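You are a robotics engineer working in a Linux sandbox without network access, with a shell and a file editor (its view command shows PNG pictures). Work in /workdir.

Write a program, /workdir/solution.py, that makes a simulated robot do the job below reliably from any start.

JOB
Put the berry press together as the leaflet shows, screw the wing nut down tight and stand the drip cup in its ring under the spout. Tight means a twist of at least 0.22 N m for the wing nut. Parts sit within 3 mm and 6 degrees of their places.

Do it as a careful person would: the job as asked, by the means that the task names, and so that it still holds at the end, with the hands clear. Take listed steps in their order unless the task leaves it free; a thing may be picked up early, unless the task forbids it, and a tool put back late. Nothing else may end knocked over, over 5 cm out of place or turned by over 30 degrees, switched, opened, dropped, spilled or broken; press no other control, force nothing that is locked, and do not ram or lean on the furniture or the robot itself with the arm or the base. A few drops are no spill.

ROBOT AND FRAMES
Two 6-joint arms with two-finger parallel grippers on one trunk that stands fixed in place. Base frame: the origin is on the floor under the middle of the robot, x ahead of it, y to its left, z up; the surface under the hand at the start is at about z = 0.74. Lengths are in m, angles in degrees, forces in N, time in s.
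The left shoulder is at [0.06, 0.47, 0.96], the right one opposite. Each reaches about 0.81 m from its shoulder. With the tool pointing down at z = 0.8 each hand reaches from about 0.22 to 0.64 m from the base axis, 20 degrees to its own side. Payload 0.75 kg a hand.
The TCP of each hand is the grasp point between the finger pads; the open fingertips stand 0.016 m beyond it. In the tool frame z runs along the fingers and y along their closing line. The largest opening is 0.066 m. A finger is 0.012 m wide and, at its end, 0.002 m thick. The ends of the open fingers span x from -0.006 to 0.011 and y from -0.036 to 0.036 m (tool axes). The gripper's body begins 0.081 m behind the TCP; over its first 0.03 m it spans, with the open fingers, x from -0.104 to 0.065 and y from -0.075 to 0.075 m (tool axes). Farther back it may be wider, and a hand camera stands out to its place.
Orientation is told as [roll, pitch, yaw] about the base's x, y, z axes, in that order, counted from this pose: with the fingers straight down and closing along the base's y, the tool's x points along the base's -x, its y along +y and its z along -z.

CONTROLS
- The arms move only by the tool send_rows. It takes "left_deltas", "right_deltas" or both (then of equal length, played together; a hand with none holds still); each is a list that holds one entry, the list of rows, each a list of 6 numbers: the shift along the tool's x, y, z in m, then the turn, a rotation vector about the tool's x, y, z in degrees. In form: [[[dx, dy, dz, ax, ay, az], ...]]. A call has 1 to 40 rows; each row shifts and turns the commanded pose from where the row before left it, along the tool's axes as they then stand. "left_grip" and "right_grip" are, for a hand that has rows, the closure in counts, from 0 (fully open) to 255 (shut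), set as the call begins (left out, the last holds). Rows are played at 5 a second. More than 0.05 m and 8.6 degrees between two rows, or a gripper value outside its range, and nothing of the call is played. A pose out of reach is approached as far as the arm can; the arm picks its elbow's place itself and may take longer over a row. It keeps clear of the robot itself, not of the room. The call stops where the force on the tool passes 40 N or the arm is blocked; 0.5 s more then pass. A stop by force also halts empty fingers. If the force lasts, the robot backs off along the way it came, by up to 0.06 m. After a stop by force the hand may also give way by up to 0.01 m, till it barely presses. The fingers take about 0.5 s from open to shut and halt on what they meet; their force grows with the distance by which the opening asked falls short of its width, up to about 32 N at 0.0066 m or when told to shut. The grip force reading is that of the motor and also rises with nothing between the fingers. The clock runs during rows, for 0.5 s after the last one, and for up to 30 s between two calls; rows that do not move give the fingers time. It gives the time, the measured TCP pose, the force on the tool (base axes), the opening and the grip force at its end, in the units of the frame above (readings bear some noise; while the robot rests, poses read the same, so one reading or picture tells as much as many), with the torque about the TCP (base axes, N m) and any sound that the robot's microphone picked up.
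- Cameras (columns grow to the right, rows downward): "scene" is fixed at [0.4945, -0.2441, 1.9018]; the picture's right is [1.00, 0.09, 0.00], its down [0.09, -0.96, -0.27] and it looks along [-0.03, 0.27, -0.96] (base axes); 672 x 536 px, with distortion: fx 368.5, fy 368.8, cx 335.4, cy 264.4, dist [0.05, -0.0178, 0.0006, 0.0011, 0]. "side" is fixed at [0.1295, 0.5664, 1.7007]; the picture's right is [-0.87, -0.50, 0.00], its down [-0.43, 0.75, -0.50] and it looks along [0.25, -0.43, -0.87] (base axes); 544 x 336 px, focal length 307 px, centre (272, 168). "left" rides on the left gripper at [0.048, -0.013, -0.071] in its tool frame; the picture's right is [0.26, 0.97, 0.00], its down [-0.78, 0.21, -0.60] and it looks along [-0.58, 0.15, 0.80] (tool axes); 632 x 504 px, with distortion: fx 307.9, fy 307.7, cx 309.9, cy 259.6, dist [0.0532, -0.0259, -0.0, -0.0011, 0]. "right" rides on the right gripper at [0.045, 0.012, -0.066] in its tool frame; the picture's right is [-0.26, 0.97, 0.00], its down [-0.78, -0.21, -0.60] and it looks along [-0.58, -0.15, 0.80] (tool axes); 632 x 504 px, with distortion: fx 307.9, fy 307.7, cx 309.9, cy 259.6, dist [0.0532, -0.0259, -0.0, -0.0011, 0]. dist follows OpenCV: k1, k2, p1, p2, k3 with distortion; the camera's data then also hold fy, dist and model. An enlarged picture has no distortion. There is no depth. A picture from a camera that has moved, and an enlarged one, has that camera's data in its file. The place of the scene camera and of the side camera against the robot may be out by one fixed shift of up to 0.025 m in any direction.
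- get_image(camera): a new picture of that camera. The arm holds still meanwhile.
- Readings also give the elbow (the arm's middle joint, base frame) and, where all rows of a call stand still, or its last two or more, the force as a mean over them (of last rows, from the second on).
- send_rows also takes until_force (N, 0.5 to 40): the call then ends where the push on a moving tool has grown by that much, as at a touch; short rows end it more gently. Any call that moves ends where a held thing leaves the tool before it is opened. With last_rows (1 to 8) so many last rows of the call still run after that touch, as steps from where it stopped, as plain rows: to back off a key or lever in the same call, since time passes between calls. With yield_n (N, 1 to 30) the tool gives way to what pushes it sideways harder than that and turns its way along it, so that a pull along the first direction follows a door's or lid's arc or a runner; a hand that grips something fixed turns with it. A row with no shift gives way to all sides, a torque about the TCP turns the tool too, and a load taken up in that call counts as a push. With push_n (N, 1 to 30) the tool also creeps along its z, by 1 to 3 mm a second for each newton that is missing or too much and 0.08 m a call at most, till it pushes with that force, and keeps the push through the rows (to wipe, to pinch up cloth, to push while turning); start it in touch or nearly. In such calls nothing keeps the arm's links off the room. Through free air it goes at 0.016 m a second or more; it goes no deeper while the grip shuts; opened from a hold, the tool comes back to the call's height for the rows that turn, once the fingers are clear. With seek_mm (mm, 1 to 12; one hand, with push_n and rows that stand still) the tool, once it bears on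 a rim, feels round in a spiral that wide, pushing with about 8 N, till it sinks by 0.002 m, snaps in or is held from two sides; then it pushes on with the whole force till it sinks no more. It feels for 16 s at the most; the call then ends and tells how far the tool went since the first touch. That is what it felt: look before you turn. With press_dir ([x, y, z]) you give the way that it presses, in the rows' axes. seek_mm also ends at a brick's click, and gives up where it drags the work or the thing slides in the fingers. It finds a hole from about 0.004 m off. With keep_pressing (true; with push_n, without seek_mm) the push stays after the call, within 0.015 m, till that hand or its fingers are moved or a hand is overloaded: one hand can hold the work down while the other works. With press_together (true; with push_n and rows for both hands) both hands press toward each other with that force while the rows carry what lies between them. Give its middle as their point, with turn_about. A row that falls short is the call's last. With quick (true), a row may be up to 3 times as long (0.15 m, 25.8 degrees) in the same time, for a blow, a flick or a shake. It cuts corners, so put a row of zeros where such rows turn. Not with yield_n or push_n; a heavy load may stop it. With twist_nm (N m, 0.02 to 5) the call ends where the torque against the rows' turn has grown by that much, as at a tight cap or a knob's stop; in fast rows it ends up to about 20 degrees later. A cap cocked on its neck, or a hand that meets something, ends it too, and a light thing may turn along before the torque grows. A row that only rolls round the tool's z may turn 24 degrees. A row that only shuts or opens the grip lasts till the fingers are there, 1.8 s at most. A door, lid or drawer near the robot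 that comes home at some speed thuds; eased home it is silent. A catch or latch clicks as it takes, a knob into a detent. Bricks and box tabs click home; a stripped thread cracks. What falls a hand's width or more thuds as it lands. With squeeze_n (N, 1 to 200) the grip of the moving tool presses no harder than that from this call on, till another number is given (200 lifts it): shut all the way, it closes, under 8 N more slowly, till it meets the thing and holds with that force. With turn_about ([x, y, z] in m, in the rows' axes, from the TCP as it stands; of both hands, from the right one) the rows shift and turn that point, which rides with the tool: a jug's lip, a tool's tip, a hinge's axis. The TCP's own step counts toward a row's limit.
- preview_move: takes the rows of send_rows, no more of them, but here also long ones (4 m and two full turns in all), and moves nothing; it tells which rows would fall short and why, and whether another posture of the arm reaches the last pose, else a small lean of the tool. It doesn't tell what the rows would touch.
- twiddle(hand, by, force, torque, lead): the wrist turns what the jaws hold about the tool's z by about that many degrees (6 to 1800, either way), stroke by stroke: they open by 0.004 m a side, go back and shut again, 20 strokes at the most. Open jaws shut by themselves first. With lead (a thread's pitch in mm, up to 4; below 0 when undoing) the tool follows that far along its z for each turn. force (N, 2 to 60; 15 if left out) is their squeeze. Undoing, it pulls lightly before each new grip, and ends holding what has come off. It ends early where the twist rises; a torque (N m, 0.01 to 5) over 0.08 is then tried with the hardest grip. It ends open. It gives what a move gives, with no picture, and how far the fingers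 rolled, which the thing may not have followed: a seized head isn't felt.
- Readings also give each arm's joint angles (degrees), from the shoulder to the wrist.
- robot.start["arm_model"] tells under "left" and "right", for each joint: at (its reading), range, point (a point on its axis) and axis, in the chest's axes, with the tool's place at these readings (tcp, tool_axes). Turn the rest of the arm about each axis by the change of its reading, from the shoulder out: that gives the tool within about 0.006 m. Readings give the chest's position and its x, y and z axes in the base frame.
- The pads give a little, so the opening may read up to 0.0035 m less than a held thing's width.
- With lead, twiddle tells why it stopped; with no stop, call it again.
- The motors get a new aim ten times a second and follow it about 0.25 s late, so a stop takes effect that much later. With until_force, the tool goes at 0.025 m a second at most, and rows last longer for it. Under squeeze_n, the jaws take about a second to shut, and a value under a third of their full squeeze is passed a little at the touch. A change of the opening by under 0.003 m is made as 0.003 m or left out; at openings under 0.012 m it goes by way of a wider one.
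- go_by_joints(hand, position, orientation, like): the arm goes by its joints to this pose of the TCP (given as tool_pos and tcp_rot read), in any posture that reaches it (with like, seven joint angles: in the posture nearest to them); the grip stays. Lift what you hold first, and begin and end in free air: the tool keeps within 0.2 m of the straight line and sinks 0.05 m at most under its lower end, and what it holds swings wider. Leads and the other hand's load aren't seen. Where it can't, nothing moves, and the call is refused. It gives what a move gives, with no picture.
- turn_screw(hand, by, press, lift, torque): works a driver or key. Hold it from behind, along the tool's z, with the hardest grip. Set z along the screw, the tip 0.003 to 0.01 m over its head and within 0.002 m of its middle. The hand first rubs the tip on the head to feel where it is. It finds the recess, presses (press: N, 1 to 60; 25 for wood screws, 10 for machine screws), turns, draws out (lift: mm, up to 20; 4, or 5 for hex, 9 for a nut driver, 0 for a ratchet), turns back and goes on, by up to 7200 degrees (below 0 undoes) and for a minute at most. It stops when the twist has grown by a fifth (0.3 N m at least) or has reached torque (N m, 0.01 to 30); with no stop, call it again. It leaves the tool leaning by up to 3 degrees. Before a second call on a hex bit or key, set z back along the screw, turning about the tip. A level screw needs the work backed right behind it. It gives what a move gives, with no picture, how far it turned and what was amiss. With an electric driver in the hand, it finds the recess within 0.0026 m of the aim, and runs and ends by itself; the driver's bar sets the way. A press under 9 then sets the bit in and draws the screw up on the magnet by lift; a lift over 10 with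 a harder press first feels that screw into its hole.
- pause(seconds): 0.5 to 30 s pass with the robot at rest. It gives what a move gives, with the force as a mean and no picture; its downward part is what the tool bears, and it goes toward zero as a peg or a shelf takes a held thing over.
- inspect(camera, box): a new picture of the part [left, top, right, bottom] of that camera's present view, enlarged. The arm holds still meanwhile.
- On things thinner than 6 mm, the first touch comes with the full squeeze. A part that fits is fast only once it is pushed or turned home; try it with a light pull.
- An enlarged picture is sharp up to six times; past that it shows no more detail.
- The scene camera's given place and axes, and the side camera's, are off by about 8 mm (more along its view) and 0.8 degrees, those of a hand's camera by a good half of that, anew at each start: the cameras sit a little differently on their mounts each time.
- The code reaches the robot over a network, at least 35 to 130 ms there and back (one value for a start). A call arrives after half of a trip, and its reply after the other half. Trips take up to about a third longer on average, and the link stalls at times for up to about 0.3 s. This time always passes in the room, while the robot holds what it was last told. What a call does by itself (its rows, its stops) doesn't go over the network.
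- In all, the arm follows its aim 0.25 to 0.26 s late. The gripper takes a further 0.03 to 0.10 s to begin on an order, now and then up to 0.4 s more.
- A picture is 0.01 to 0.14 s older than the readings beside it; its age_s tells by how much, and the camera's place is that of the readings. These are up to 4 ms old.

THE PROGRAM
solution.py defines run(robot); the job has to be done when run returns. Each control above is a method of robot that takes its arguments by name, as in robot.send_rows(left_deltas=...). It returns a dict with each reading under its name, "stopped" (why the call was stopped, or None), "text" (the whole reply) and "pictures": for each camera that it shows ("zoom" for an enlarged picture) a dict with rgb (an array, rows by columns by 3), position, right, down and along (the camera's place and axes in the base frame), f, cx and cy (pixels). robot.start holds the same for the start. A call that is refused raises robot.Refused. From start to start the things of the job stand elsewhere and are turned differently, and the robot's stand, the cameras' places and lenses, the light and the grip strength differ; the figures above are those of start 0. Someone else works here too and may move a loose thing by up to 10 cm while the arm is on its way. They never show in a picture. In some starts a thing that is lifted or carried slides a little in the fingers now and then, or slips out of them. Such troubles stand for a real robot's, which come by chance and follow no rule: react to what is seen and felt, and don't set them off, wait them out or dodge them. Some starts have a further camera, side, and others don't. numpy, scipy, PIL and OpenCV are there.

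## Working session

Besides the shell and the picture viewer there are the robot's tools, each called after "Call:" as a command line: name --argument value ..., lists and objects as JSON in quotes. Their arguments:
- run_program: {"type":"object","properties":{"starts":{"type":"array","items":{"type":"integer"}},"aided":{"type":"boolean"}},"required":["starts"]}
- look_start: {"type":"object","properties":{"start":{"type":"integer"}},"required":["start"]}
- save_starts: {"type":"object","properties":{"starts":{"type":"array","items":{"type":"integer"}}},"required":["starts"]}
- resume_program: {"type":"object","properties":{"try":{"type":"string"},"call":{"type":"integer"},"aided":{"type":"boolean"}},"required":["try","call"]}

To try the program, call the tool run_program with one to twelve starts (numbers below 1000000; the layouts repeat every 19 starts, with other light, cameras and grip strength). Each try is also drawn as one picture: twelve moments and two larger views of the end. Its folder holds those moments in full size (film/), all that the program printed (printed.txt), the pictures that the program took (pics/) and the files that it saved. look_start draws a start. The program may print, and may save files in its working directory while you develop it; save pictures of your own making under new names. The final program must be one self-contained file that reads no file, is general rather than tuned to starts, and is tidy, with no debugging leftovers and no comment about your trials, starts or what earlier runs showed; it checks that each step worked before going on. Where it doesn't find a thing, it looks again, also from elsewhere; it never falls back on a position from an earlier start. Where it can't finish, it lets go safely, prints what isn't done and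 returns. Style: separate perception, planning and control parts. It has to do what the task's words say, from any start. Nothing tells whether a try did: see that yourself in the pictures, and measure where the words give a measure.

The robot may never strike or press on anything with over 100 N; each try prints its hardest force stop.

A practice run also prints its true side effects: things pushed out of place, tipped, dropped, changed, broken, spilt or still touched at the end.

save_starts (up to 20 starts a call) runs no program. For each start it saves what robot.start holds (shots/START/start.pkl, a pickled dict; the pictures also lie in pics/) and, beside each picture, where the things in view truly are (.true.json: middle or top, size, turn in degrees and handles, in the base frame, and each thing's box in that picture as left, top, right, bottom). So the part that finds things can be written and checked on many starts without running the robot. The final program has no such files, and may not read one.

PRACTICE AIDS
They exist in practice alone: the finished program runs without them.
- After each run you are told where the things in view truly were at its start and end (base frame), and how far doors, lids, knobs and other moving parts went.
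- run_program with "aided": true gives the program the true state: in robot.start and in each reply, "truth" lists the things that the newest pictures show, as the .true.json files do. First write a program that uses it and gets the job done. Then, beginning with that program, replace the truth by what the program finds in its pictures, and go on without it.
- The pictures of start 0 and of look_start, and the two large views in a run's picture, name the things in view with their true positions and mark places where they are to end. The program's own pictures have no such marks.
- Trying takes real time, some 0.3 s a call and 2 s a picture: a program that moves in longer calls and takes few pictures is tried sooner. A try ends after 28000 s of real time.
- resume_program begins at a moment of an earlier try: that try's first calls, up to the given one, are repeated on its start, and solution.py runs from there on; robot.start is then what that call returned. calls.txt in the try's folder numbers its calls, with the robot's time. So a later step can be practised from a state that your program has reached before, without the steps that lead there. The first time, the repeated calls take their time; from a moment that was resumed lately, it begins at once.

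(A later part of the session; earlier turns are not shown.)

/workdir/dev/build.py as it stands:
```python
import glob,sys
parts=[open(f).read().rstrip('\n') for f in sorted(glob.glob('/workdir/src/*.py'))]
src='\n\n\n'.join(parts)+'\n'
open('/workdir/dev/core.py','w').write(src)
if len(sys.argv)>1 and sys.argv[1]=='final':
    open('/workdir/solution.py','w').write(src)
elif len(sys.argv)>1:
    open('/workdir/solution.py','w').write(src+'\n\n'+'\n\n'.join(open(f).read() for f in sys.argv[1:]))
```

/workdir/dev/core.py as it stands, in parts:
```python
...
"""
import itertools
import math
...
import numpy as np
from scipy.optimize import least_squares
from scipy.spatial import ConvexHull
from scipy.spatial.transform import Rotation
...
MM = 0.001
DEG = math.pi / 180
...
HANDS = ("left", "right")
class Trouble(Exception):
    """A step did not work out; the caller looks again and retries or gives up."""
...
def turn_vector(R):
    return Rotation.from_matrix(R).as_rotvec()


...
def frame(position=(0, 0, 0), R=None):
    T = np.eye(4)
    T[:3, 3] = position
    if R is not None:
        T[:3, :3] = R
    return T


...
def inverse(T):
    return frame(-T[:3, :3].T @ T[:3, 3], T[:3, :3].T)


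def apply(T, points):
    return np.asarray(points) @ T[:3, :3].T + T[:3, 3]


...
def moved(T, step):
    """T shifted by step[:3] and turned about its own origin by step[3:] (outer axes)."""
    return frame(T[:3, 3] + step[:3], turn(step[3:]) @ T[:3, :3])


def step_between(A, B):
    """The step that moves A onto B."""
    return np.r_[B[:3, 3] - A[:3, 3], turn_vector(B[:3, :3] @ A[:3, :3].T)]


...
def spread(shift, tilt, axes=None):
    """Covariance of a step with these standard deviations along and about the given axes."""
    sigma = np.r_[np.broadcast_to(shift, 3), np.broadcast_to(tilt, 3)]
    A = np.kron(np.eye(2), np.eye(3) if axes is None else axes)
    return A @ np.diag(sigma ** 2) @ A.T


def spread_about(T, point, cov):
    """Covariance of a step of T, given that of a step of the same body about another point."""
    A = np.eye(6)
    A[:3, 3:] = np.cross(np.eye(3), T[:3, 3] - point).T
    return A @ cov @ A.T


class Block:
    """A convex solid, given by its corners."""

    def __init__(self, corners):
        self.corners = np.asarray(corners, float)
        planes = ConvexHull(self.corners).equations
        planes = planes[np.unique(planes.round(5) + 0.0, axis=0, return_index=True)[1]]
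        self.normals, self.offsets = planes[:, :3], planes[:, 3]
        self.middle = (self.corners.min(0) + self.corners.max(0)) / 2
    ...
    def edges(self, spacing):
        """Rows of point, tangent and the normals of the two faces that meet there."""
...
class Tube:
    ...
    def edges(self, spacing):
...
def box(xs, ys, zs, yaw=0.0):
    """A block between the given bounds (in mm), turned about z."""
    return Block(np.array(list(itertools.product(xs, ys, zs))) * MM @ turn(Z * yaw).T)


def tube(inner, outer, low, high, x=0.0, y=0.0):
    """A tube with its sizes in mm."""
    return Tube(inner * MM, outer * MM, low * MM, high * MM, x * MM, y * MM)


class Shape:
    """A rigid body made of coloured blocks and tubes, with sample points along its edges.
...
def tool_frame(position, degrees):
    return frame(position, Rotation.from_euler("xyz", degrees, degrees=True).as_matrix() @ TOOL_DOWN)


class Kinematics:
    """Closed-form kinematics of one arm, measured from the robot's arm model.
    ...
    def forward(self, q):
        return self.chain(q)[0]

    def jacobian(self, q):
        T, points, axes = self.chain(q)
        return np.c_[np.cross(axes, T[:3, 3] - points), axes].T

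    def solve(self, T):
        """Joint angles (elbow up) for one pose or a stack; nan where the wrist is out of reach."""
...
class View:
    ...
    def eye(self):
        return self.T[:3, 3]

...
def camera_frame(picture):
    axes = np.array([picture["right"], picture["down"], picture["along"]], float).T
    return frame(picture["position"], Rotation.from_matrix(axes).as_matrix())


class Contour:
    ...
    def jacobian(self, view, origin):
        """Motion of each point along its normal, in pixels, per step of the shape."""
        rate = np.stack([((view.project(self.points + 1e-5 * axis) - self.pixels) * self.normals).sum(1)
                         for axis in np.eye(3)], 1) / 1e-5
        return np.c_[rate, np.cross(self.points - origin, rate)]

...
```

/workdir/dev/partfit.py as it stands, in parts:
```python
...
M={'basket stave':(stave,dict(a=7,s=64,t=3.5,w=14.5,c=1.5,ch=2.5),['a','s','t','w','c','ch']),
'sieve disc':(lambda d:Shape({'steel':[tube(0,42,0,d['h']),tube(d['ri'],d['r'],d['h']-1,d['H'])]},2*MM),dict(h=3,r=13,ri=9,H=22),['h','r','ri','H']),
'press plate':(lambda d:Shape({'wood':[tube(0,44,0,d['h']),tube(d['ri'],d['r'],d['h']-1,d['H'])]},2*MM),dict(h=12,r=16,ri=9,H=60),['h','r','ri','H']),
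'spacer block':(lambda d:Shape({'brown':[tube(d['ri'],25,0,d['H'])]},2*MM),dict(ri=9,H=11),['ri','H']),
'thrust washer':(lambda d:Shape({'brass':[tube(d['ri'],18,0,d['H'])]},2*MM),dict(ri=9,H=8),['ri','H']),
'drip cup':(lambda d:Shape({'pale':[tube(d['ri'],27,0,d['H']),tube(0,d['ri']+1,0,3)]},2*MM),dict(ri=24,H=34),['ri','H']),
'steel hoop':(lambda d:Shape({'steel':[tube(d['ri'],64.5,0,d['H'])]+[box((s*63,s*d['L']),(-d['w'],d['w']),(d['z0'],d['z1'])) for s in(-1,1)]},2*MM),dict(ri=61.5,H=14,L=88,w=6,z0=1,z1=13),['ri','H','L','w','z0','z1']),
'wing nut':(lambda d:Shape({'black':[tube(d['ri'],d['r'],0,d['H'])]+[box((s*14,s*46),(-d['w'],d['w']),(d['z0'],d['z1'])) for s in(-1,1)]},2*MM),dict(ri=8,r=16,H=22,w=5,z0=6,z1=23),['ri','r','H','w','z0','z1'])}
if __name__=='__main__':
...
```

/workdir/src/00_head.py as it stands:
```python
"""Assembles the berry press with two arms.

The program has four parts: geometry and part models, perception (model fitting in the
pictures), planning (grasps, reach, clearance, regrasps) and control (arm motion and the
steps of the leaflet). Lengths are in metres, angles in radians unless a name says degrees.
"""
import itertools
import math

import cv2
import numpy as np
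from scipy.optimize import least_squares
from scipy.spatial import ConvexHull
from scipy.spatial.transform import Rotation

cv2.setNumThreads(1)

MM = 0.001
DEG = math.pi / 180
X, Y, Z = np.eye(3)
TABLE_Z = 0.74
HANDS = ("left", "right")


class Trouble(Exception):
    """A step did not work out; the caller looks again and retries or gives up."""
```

View /workdir/dev/a.png

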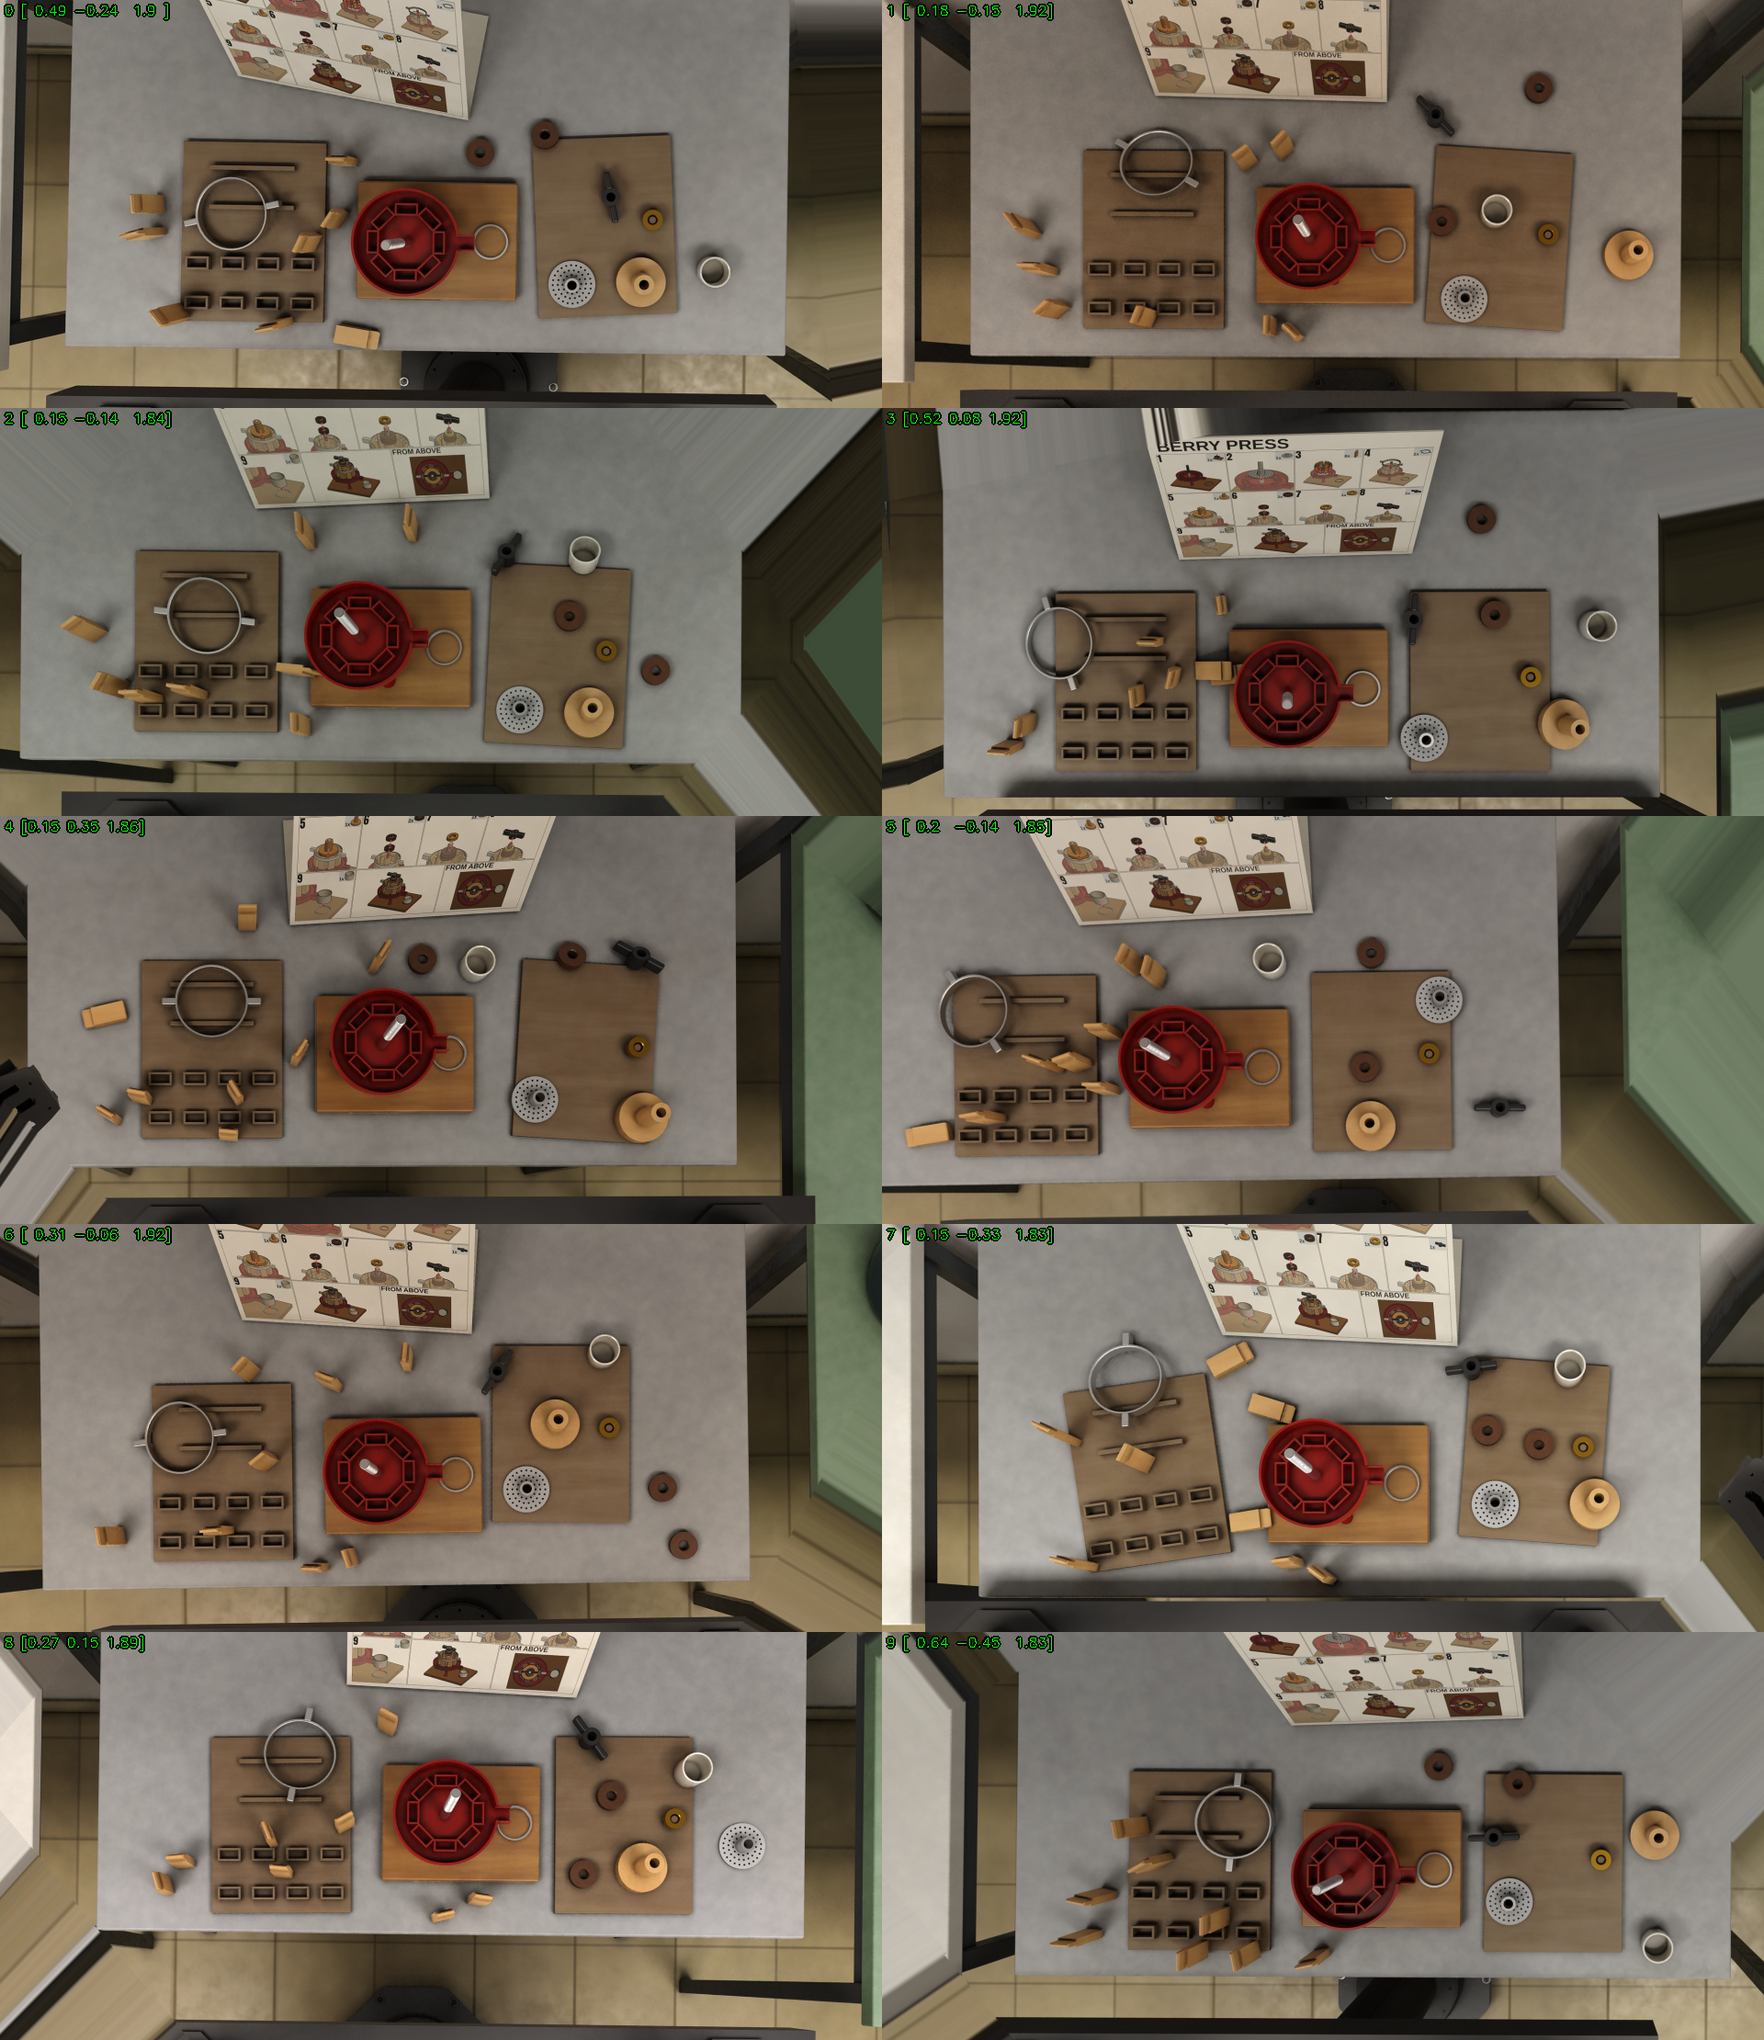

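```bash
cd /workdir && cat > src/20_models.py <<'EOF'
# ======================================================================================
# Models of the press, its parts and the gripper (sizes in mm, as the cameras see them)
# ======================================================================================

# The press frame lies on the table under the spindle, with x toward the spout.
POCKET_RADIUS, POCKET_TOP, DISH_FLOOR = 54.5 * MM, 90 * MM, 76 * MM
SPINDLE_TOP, RING_X, BOARD_TOP = 205 * MM, 132 * MM, 19 * MM


def press_shape():
    red = [tube(84.9, 88.8, 79, 93.6), tube(0, 86, 72, 76),
           box((87, 110.3), (11, 14), (72.5, 87.2)), box((87, 110.3), (-14, -11), (72.5, 87.2))]
    for k in range(8):
        red += [box(xs, ys, (76, 90), k * math.pi / 4)
                for xs, ys in (((43.9, 47.8), (-19.5, 19.5)), ((61.2, 65.1), (-19.5, 19.5)),
                               ((47.8, 61.2), (15.6, 19.5)), ((47.8, 61.2), (-19.5, -15.6)))]
    steel = [tube(0, 8.4, 120, 205), tube(27, 32, 19, 23.8, 132)]

    def keep(p):
        at_spout = (p[:, 0] > 80) & (p[:, 0] < 89) & (np.abs(p[:, 1]) < 16)
        return ~at_spout & (np.abs(p[:, 2] - 120) > 1) & (np.abs(p[:, 2] - 72) > 0.2)

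    return Shape({"red": red, "steel": steel, "wood": [box((-95.3, 178), (-103.4, 103.4), (0, 19))],
                  None: [tube(0, 8.4, 76, 121)]}, 4 * MM, keep)


PRESS = press_shape()
PRESS_BULK = Shape({None: [box((-95, 178), (-103, 103), (0, 19)), tube(0, 66, 19, 70), tube(0, 89, 68, 76),
                           tube(84, 89, 70, 94), tube(44, 68, 70, 90), box((85, 111), (-14, 14), (70, 88)),
                           tube(0, 8, 70, 205), tube(27, 32, 19, 24, 132)]})


def stave_shape():
    tongue = [(x * a, y * b, z) for a, b, z in ((3, 16, 61), (3, 16, 76), (1, 14, 78))
              for x in (-1, 1) for y in (-1, 1)]
    return Shape({"wood": [box((-7, 7), (-16, 16), (0, 62)), Block(np.array(tongue) * MM)]}, 2 * MM)


def barred(colour, ring, xs, half_width, zs):
    """A ring with two opposite bars along x."""
    bars = [box(np.multiply(xs, side), (-half_width, half_width), zs) for side in (-1, 1)]
    return Shape({colour: [ring] + bars}, 2.5 * MM)


class Kind:
    """A sort of part. Its frame lies in the middle of its foot, with z up as it is built in.

    pinches lists where the finger pads may take it: (point in mm, closing direction in
    degrees or None for any, width in mm, extra cost). fold is its symmetry about z, 0 if round.
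    """

    def __init__(self, name, count, fold, shape, pinches):
        self.name, self.count, self.fold, self.shape, self.pinches = name, count, fold, shape, pinches
        self.height = shape.corners[:, 2].max()
        self.radius = np.hypot(*shape.corners[:, :2].T).max()
        self.colour = shape.colours[0]
        self.points = np.vstack([shape.corners] + [solid.edges(9 * MM)[:, :3] for solid in shape.solids])


SIEVE = Kind("sieve disc", 1, 0, Shape({"steel": [tube(0, 42, 2.9, 3), tube(7.6, 13, 2.95, 22)]}, 2.5 * MM),
             [((0, 0, 15), None, 26, 0)])
STAVE = Kind("stave", 8, 2, stave_shape(),
             [((0, 0, 72), 0, 6, 0), ((0, 0, 53), 0, 14, 0.6), ((0, 0, 50), 90, 32, 1.2), ((0, 0, 30), 90, 32, 1.6)])
HOOP = Kind("hoop", 1, 2, barred("steel", tube(60.3, 64.5, 0, 13.5), (63, 87.3), 6, (1, 12.5)),
            [((77, 0, 8), 90, 12, 0), ((-77, 0, 8), 90, 12, 0)])
PLATE = Kind("press plate", 1, 0, Shape({"wood": [tube(0, 44, 0, 14), tube(8, 17, 13, 60)]}, 2.5 * MM),
             [((0, 0, 50), None, 34, 0)])
SPACER = Kind("spacer block", 2, 0, Shape({"brown": [tube(8.3, 25, 0, 10.5)]}, 2 * MM), [((0, 0, 8.5), None, 50, 0)])
WASHER = Kind("thrust washer", 1, 0, Shape({"brass": [tube(8.3, 18, 0, 8)]}, 2 * MM), [((0, 0, 7), None, 36, 0)])
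NUT = Kind("wing nut", 1, 2, barred("black", tube(8, 16, 0, 24), (14, 46), 5.2, (8.2, 22.4)),
           [((0, 0, 15), 90, 32, 0)])
CUP = Kind("drip cup", 1, 0, Shape({"pale": [tube(23.4, 27, 0, 33.5), tube(0, 24, 0, 3)]}, 2.5 * MM),
           [((0, 0, 24), None, 54, 0)])
KINDS = (SIEVE, STAVE, HOOP, PLATE, SPACER, WASHER, NUT, CUP)

# The gripper, in the tool frame. PAD is the middle of the patch that holds a part.
PAD = np.array([3.5, 0, 9]) * MM
FULL_OPENING = 66 * MM


def finger_blocks(opening, side):
    """The wedge at the end of a finger and the thick part behind it."""
    def block(*levels):
        return Block(np.array([(x, side * (opening / MM / 2 + y), z) for xs, ys, z in levels
                               for x in xs for y in ys]) * MM)
    knee = ((-19.9, 18.9), (5.1, 24.5), -36)
    return block(((-1.2, 8.5), (0, 1.7), 16), knee), block(knee, ((-27, 29), (6, 26.5), -44), ((-27, 29), (7, 26.5), -74))


@functools.lru_cache(maxsize=64)
def fingers(opening_mm):
    """Both fingers at an opening, for finding them in a picture and for what they hide."""
    wedges, stems = zip(*(finger_blocks(opening_mm * MM, side) for side in (-1, 1)))
    return Shape({"black": list(wedges), None: list(stems)}, 1.5 * MM, lambda p: p[:, 2] > -22)


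@functools.lru_cache(maxsize=256)
def hand_balls(opening_mm):
    """Balls that stand for the whole hand in clearance checks: middles and radii."""
    def lattice(xs, ys, zs, radius):
        return [(*point, radius) for point in itertools.product(xs, ys, zs)]

    balls = []
    for z in (16, 12, 7, 1, -6, -14, -23, -33, -44, -56, -68):
        x0, x1, y0, y1 = (np.interp(-z, (-16, 36, 46, 74), values) for values in
                          ((-1.2, -19.9, -27, -27), (8.5, 18.9, 28, 28), (0, 5.1, 6, 7), (1.7, 24.5, 26, 26)))
        radius = (16 - z) * 0.05
        ys = np.linspace(y0 + radius / 2, y1 - radius / 2, 2 if z > -10 else 3) + opening_mm / 2
        balls += lattice(np.linspace(x0 + radius / 2, x1 - radius / 2, 3 if z > -10 else 5), [*ys, *-ys], [z], radius)
    balls += lattice((-11, 11), np.linspace(-66, 66, 10), (-88,), 18)
    balls += lattice((-22, 22), (-12, 12), (-100, -122), 20)
    balls += lattice((34, 53), (-12, 12), (-82,), 17)
    balls += lattice((-58, -78, -98), (-12, 12), (-122,), 26)
    balls += lattice((0,), (0,), (-150, -175, -200), 42)
    balls = np.array(balls) * MM
    return balls[:, :3], balls[:, 3]
EOF
sed -i 's/^import itertools/import functools\nimport itertools/' src/00_head.py
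cat > src/35_calibration.py <<'EOF'
class Calibration:
    """Kalman filter for the errors of the joints' readings and of the scene camera's place.

    Its state also holds the pose of the press, which serves as the common landmark.
    """

    PARTS = {"left": slice(0, 6), "right": slice(6, 12), "scene": slice(12, 18), "press": slice(18, 24)}
    UNMODELLED = (1.5 * MM, 0.45 * DEG)

    def __init__(self, scene, press):
        self.offsets = {hand: np.zeros(6) for hand in HANDS}
        self.scene, self.press = scene, press
        joints = np.diag((np.array([1.2, 1.2, 1.2, 2.5, 2.0, 1.5]) * DEG) ** 2)
        self.cov = block_diag(joints, joints, spread(15 * MM, 1 * DEG),
                              spread((40 * MM, 40 * MM, 2 * MM), (0.05 * DEG, 0.05 * DEG, 6 * DEG)))

    def sensitivity(self, arm, point):
        """How a fixed body at a point seems to move, seen from an arm or the scene camera, per state."""
        H = np.zeros((6, 24))
        if arm is None:
            name, origin, J = "scene", self.scene[:3, 3], np.eye(6)
        else:
            name, origin, J = arm.name, arm.pose[:3, 3], arm.kin.jacobian(arm.q)
        H[:, self.PARTS[name]] = -lever(point - origin) @ J
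        return H

    def doubt(self, arm, T, press=False):
        """Covariance of the apparent pose of a body at T."""
        H = self.sensitivity(arm, T[:3, 3])
        if press:
            H[:, self.PARTS["press"]] = np.eye(6)
        cov = H @ self.cov @ H.T
        if arm is None:
            return cov + spread(0.3 * MM, 0.2 * DEG), H
        return cov + spread_about(T, arm.pose[:3, 3], spread(*self.UNMODELLED)), H

    def learn(self, arm, fit):
        """Takes in a fit of the press that had doubt() as its prior."""
        prior, H = self.doubt(arm, self.press, press=True)
        gain = self.cov @ H.T @ np.linalg.inv(prior)
        change = gain @ step_between(self.press, fit.T)
        self.cov = self.cov - gain @ (prior - fit.cov) @ gain.T
        for hand in HANDS:
            self.offsets[hand] = self.offsets[hand] + change[self.PARTS[hand]]
        self.scene = moved(self.scene, change[self.PARTS["scene"]])
        self.press = moved(self.press, change[self.PARTS["press"]])
EOF
python3 - <<'EOF'
s=open('src/10_geometry.py').read()
a=s.index('def spread_about'); b=s.index('class Block')
s=s[:a]+'''def lever(offset):
    """Matrix that takes a body's step about one point to its step about a point offset from it."""
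    A = np.eye(6)
    A[:3, 3:] = np.cross(np.eye(3), offset).T
    return A


def spread_about(T, point, cov):
    """Covariance of a step of T, given that of a step of the same body about another point."""
    A = lever(T[:3, 3] - point)
    return A @ cov @ A.T


def between(A, B, stride=5 * MM):
    """Poses on the straight way from A to B, without A."""
    step = step_between(A, B)
    count = max(1, math.ceil(np.linalg.norm(step[:3]) / stride), math.ceil(np.linalg.norm(step[3:]) * 0.12 / stride))
    return [moved(A, step * (k + 1) / count) for k in range(count)]


'''+s[b:]
open('src/10_geometry.py','w').write(s)
s=open('src/00_head.py').read()
s=s.replace("from scipy.optimize import least_squares\n","from scipy.linalg import block_diag\n")
open('src/00_head.py','w').write(s)
EOF
cat > src/50_arm.py <<'EOF'
# ======================================================================================
# Control: moving one arm
# ======================================================================================

class Arm:
    """Moves one arm along paths of true joint angles.

    The joints are soft and stick, so each motor is aimed a little ahead of its joint:
    by half its dead band toward where it is going, and by a learnt sag.
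    """

    HALF_BAND = np.array([0.08, 0.75, 0.40, 0.25, 0.18, 0.22]) * DEG

    def __init__(self, robot, name):
        self.robot, self.name = robot, name
        self.kin = Kinematics(robot.start["arm_model"][name], robot.start["chest position"])
        self.calibration = None
        self.reply = robot.start
        self.command = self.read_pose
        self.camera = inverse(self.read_pose) @ camera_frame(robot.start["pictures"][name])
        self.sag, self.side = np.zeros(6), np.zeros(6)
        self.aim = self.kin.solve(self.read_pose)
        self.held = None

    @property
    def offsets(self):
        return np.zeros(6) if self.calibration is None else self.calibration.offsets[self.name]

    @property
    def read_pose(self):
        return tool_frame(self.reply[self.name + "_tool_pos"], self.reply[self.name + "_tcp_rot"])

    @property
    def q(self):
        read = self.kin.joints(self.reply[self.name + "_joint angles"])
        fine = self.kin.solve(self.read_pose)
        return (fine if np.all(np.abs(fine - read) < 0.5 * DEG) else read) + self.offsets

    @property
    def pose(self):
        return self.kin.forward(self.q)

    @property
    def opening(self):
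        return self.reply[self.name + "_width"]

    def _send(self, commands, rest, **options):
        rows = []
        for T in commands:
            step, self.command = inverse(self.command) @ T, T
            rows.append([*step[:3, 3].tolist(), *(turn_vector(step[:3, :3]) / DEG).tolist()])
        rows += [[0.0] * 6] * rest
        for first in range(0, len(rows), 40):
            self.reply = self.robot.send_rows(**{self.name + "_deltas": [rows[first:first + 40]]}, **options)
            if self.reply["stopped"]:
                reason = self.reply["stopped"]
                self._resync()
                raise Trouble(f"the {self.name} arm stopped: {reason}")

    def _resync(self):
        """Takes up the command from where the arm is, after it has not done what was sent."""
        self.command, self.aim = self.read_pose, self.q - self.offsets
        self.sag, self.side = np.zeros(6), np.zeros(6)

    def follow(self, path, stride=30 * MM, free=True, rest=1):
        """Goes through a list of joint vectors, at most a stride for each row.

        In free air the arm learns its sag from where it ends.
        """
        path = np.asarray(path) - self.offsets
        if np.isnan(path).any():
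            raise Trouble(f"the {self.name} arm cannot reach")
        commands, anchor = [], self.q - self.offsets if free else self.aim
        for q in self._paced(self.aim, path, stride):
            going = np.abs(q - anchor) > 0.12 * DEG
            self.side, anchor = np.where(going, np.sign(q - anchor), self.side), np.where(going, q, anchor)
            commands.append(self.kin.forward(q + self.sag + self.side * self.HALF_BAND))
        self.aim = path[-1]
        self._send(self._within_limits(commands), rest)
        if free:
            miss = self.aim - (self.q - self.offsets)
            if np.linalg.norm(self.kin.forward(self.aim)[:3, 3] - self.read_pose[:3, 3]) > 30 * MM:
                self._resync()
                raise Trouble(f"the {self.name} arm did not get there")
            self.sag = np.clip(self.sag + 0.7 * miss, -3 * DEG, 3 * DEG)

    def _paced(self, start, path, stride):
        """Joint vectors, one for each row, that start and end gently."""
        fine = [start]
        for q in path:
            count = int(np.abs(q - fine[-1]).max() / (3 * DEG)) + 1
            fine += list(np.linspace(fine[-1], q, count + 1)[1:])
        fine = np.array(fine)
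        places = np.array([self.kin.forward(q)[:3, 3] for q in fine])
        lengths = np.maximum(np.linalg.norm(np.diff(places, axis=0), axis=1),
                             np.abs(np.diff(fine, axis=0)).max(1) * 0.2) + 1e-9
        marks = np.r_[0, np.cumsum(lengths)]
        speeds = np.ones(math.ceil(marks[-1] / stride) + (marks[-1] > stride))
        speeds[[0, -1]] = 0.5
        wanted = np.cumsum(speeds) / speeds.sum() * marks[-1]
        return np.stack([np.interp(wanted, marks, joint) for joint in fine.T], 1)

    def _within_limits(self, commands):
        """Splits the steps that are longer than a row may be."""
        result = []
        for T in commands:
            last = result[-1] if result else self.command
            step = step_between(last, T)
            count = int(max(np.linalg.norm(step[:3]) / (48 * MM), np.linalg.norm(step[3:]) / (8.4 * DEG))) + 1
            result += [moved(last, step * (k + 1) / count) for k in range(count)]
        return result

    def through(self, poses, stride=12 * MM, free=True, rest=1):
        """Goes on straight lines through the poses."""
        fine = [self.kin.forward(self.aim + self.offsets)]
        for T in poses:
            fine += between(fine[-1], T, 8 * MM)
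        path = self.kin.solve(np.array(fine))
        if not np.all(np.abs(np.diff(path, axis=0)) < 30 * DEG):
            raise Trouble(f"the {self.name} arm cannot reach")
        self.follow(path[1:], stride, free, rest)

    def miss(self, T, point):
        """How far a point that rides with the tool is from where it would be at pose T."""
        return apply(self.pose, point) - apply(T, point)

    def settle(self, T, point=PAD, tolerance=1.5 * MM, tries=8):
        """Nudges the arm in free air till the point is within tolerance."""
        for _ in range(tries):
            if (np.linalg.norm(self.miss(T, point)) < tolerance
                    and np.linalg.norm(step_between(self.pose, T)[3:]) < 1.2 * DEG):
                return
            self.through([T])

    def set_opening(self, opening):
        counts = int(np.clip(round(255 * (1 - opening / FULL_OPENING)), 0, 255))
        self._send([], 3, **{self.name + "_grip": counts})
EOF
python3 dev/build.py && cd dev && python3 -c "
import core as C,time
print(len(C.hand_balls(20)[0]),[len(k.points) for k in C.KINDS])"
```

```text
281 [150, 94, 262, 160, 78, 68, 120, 168]
```

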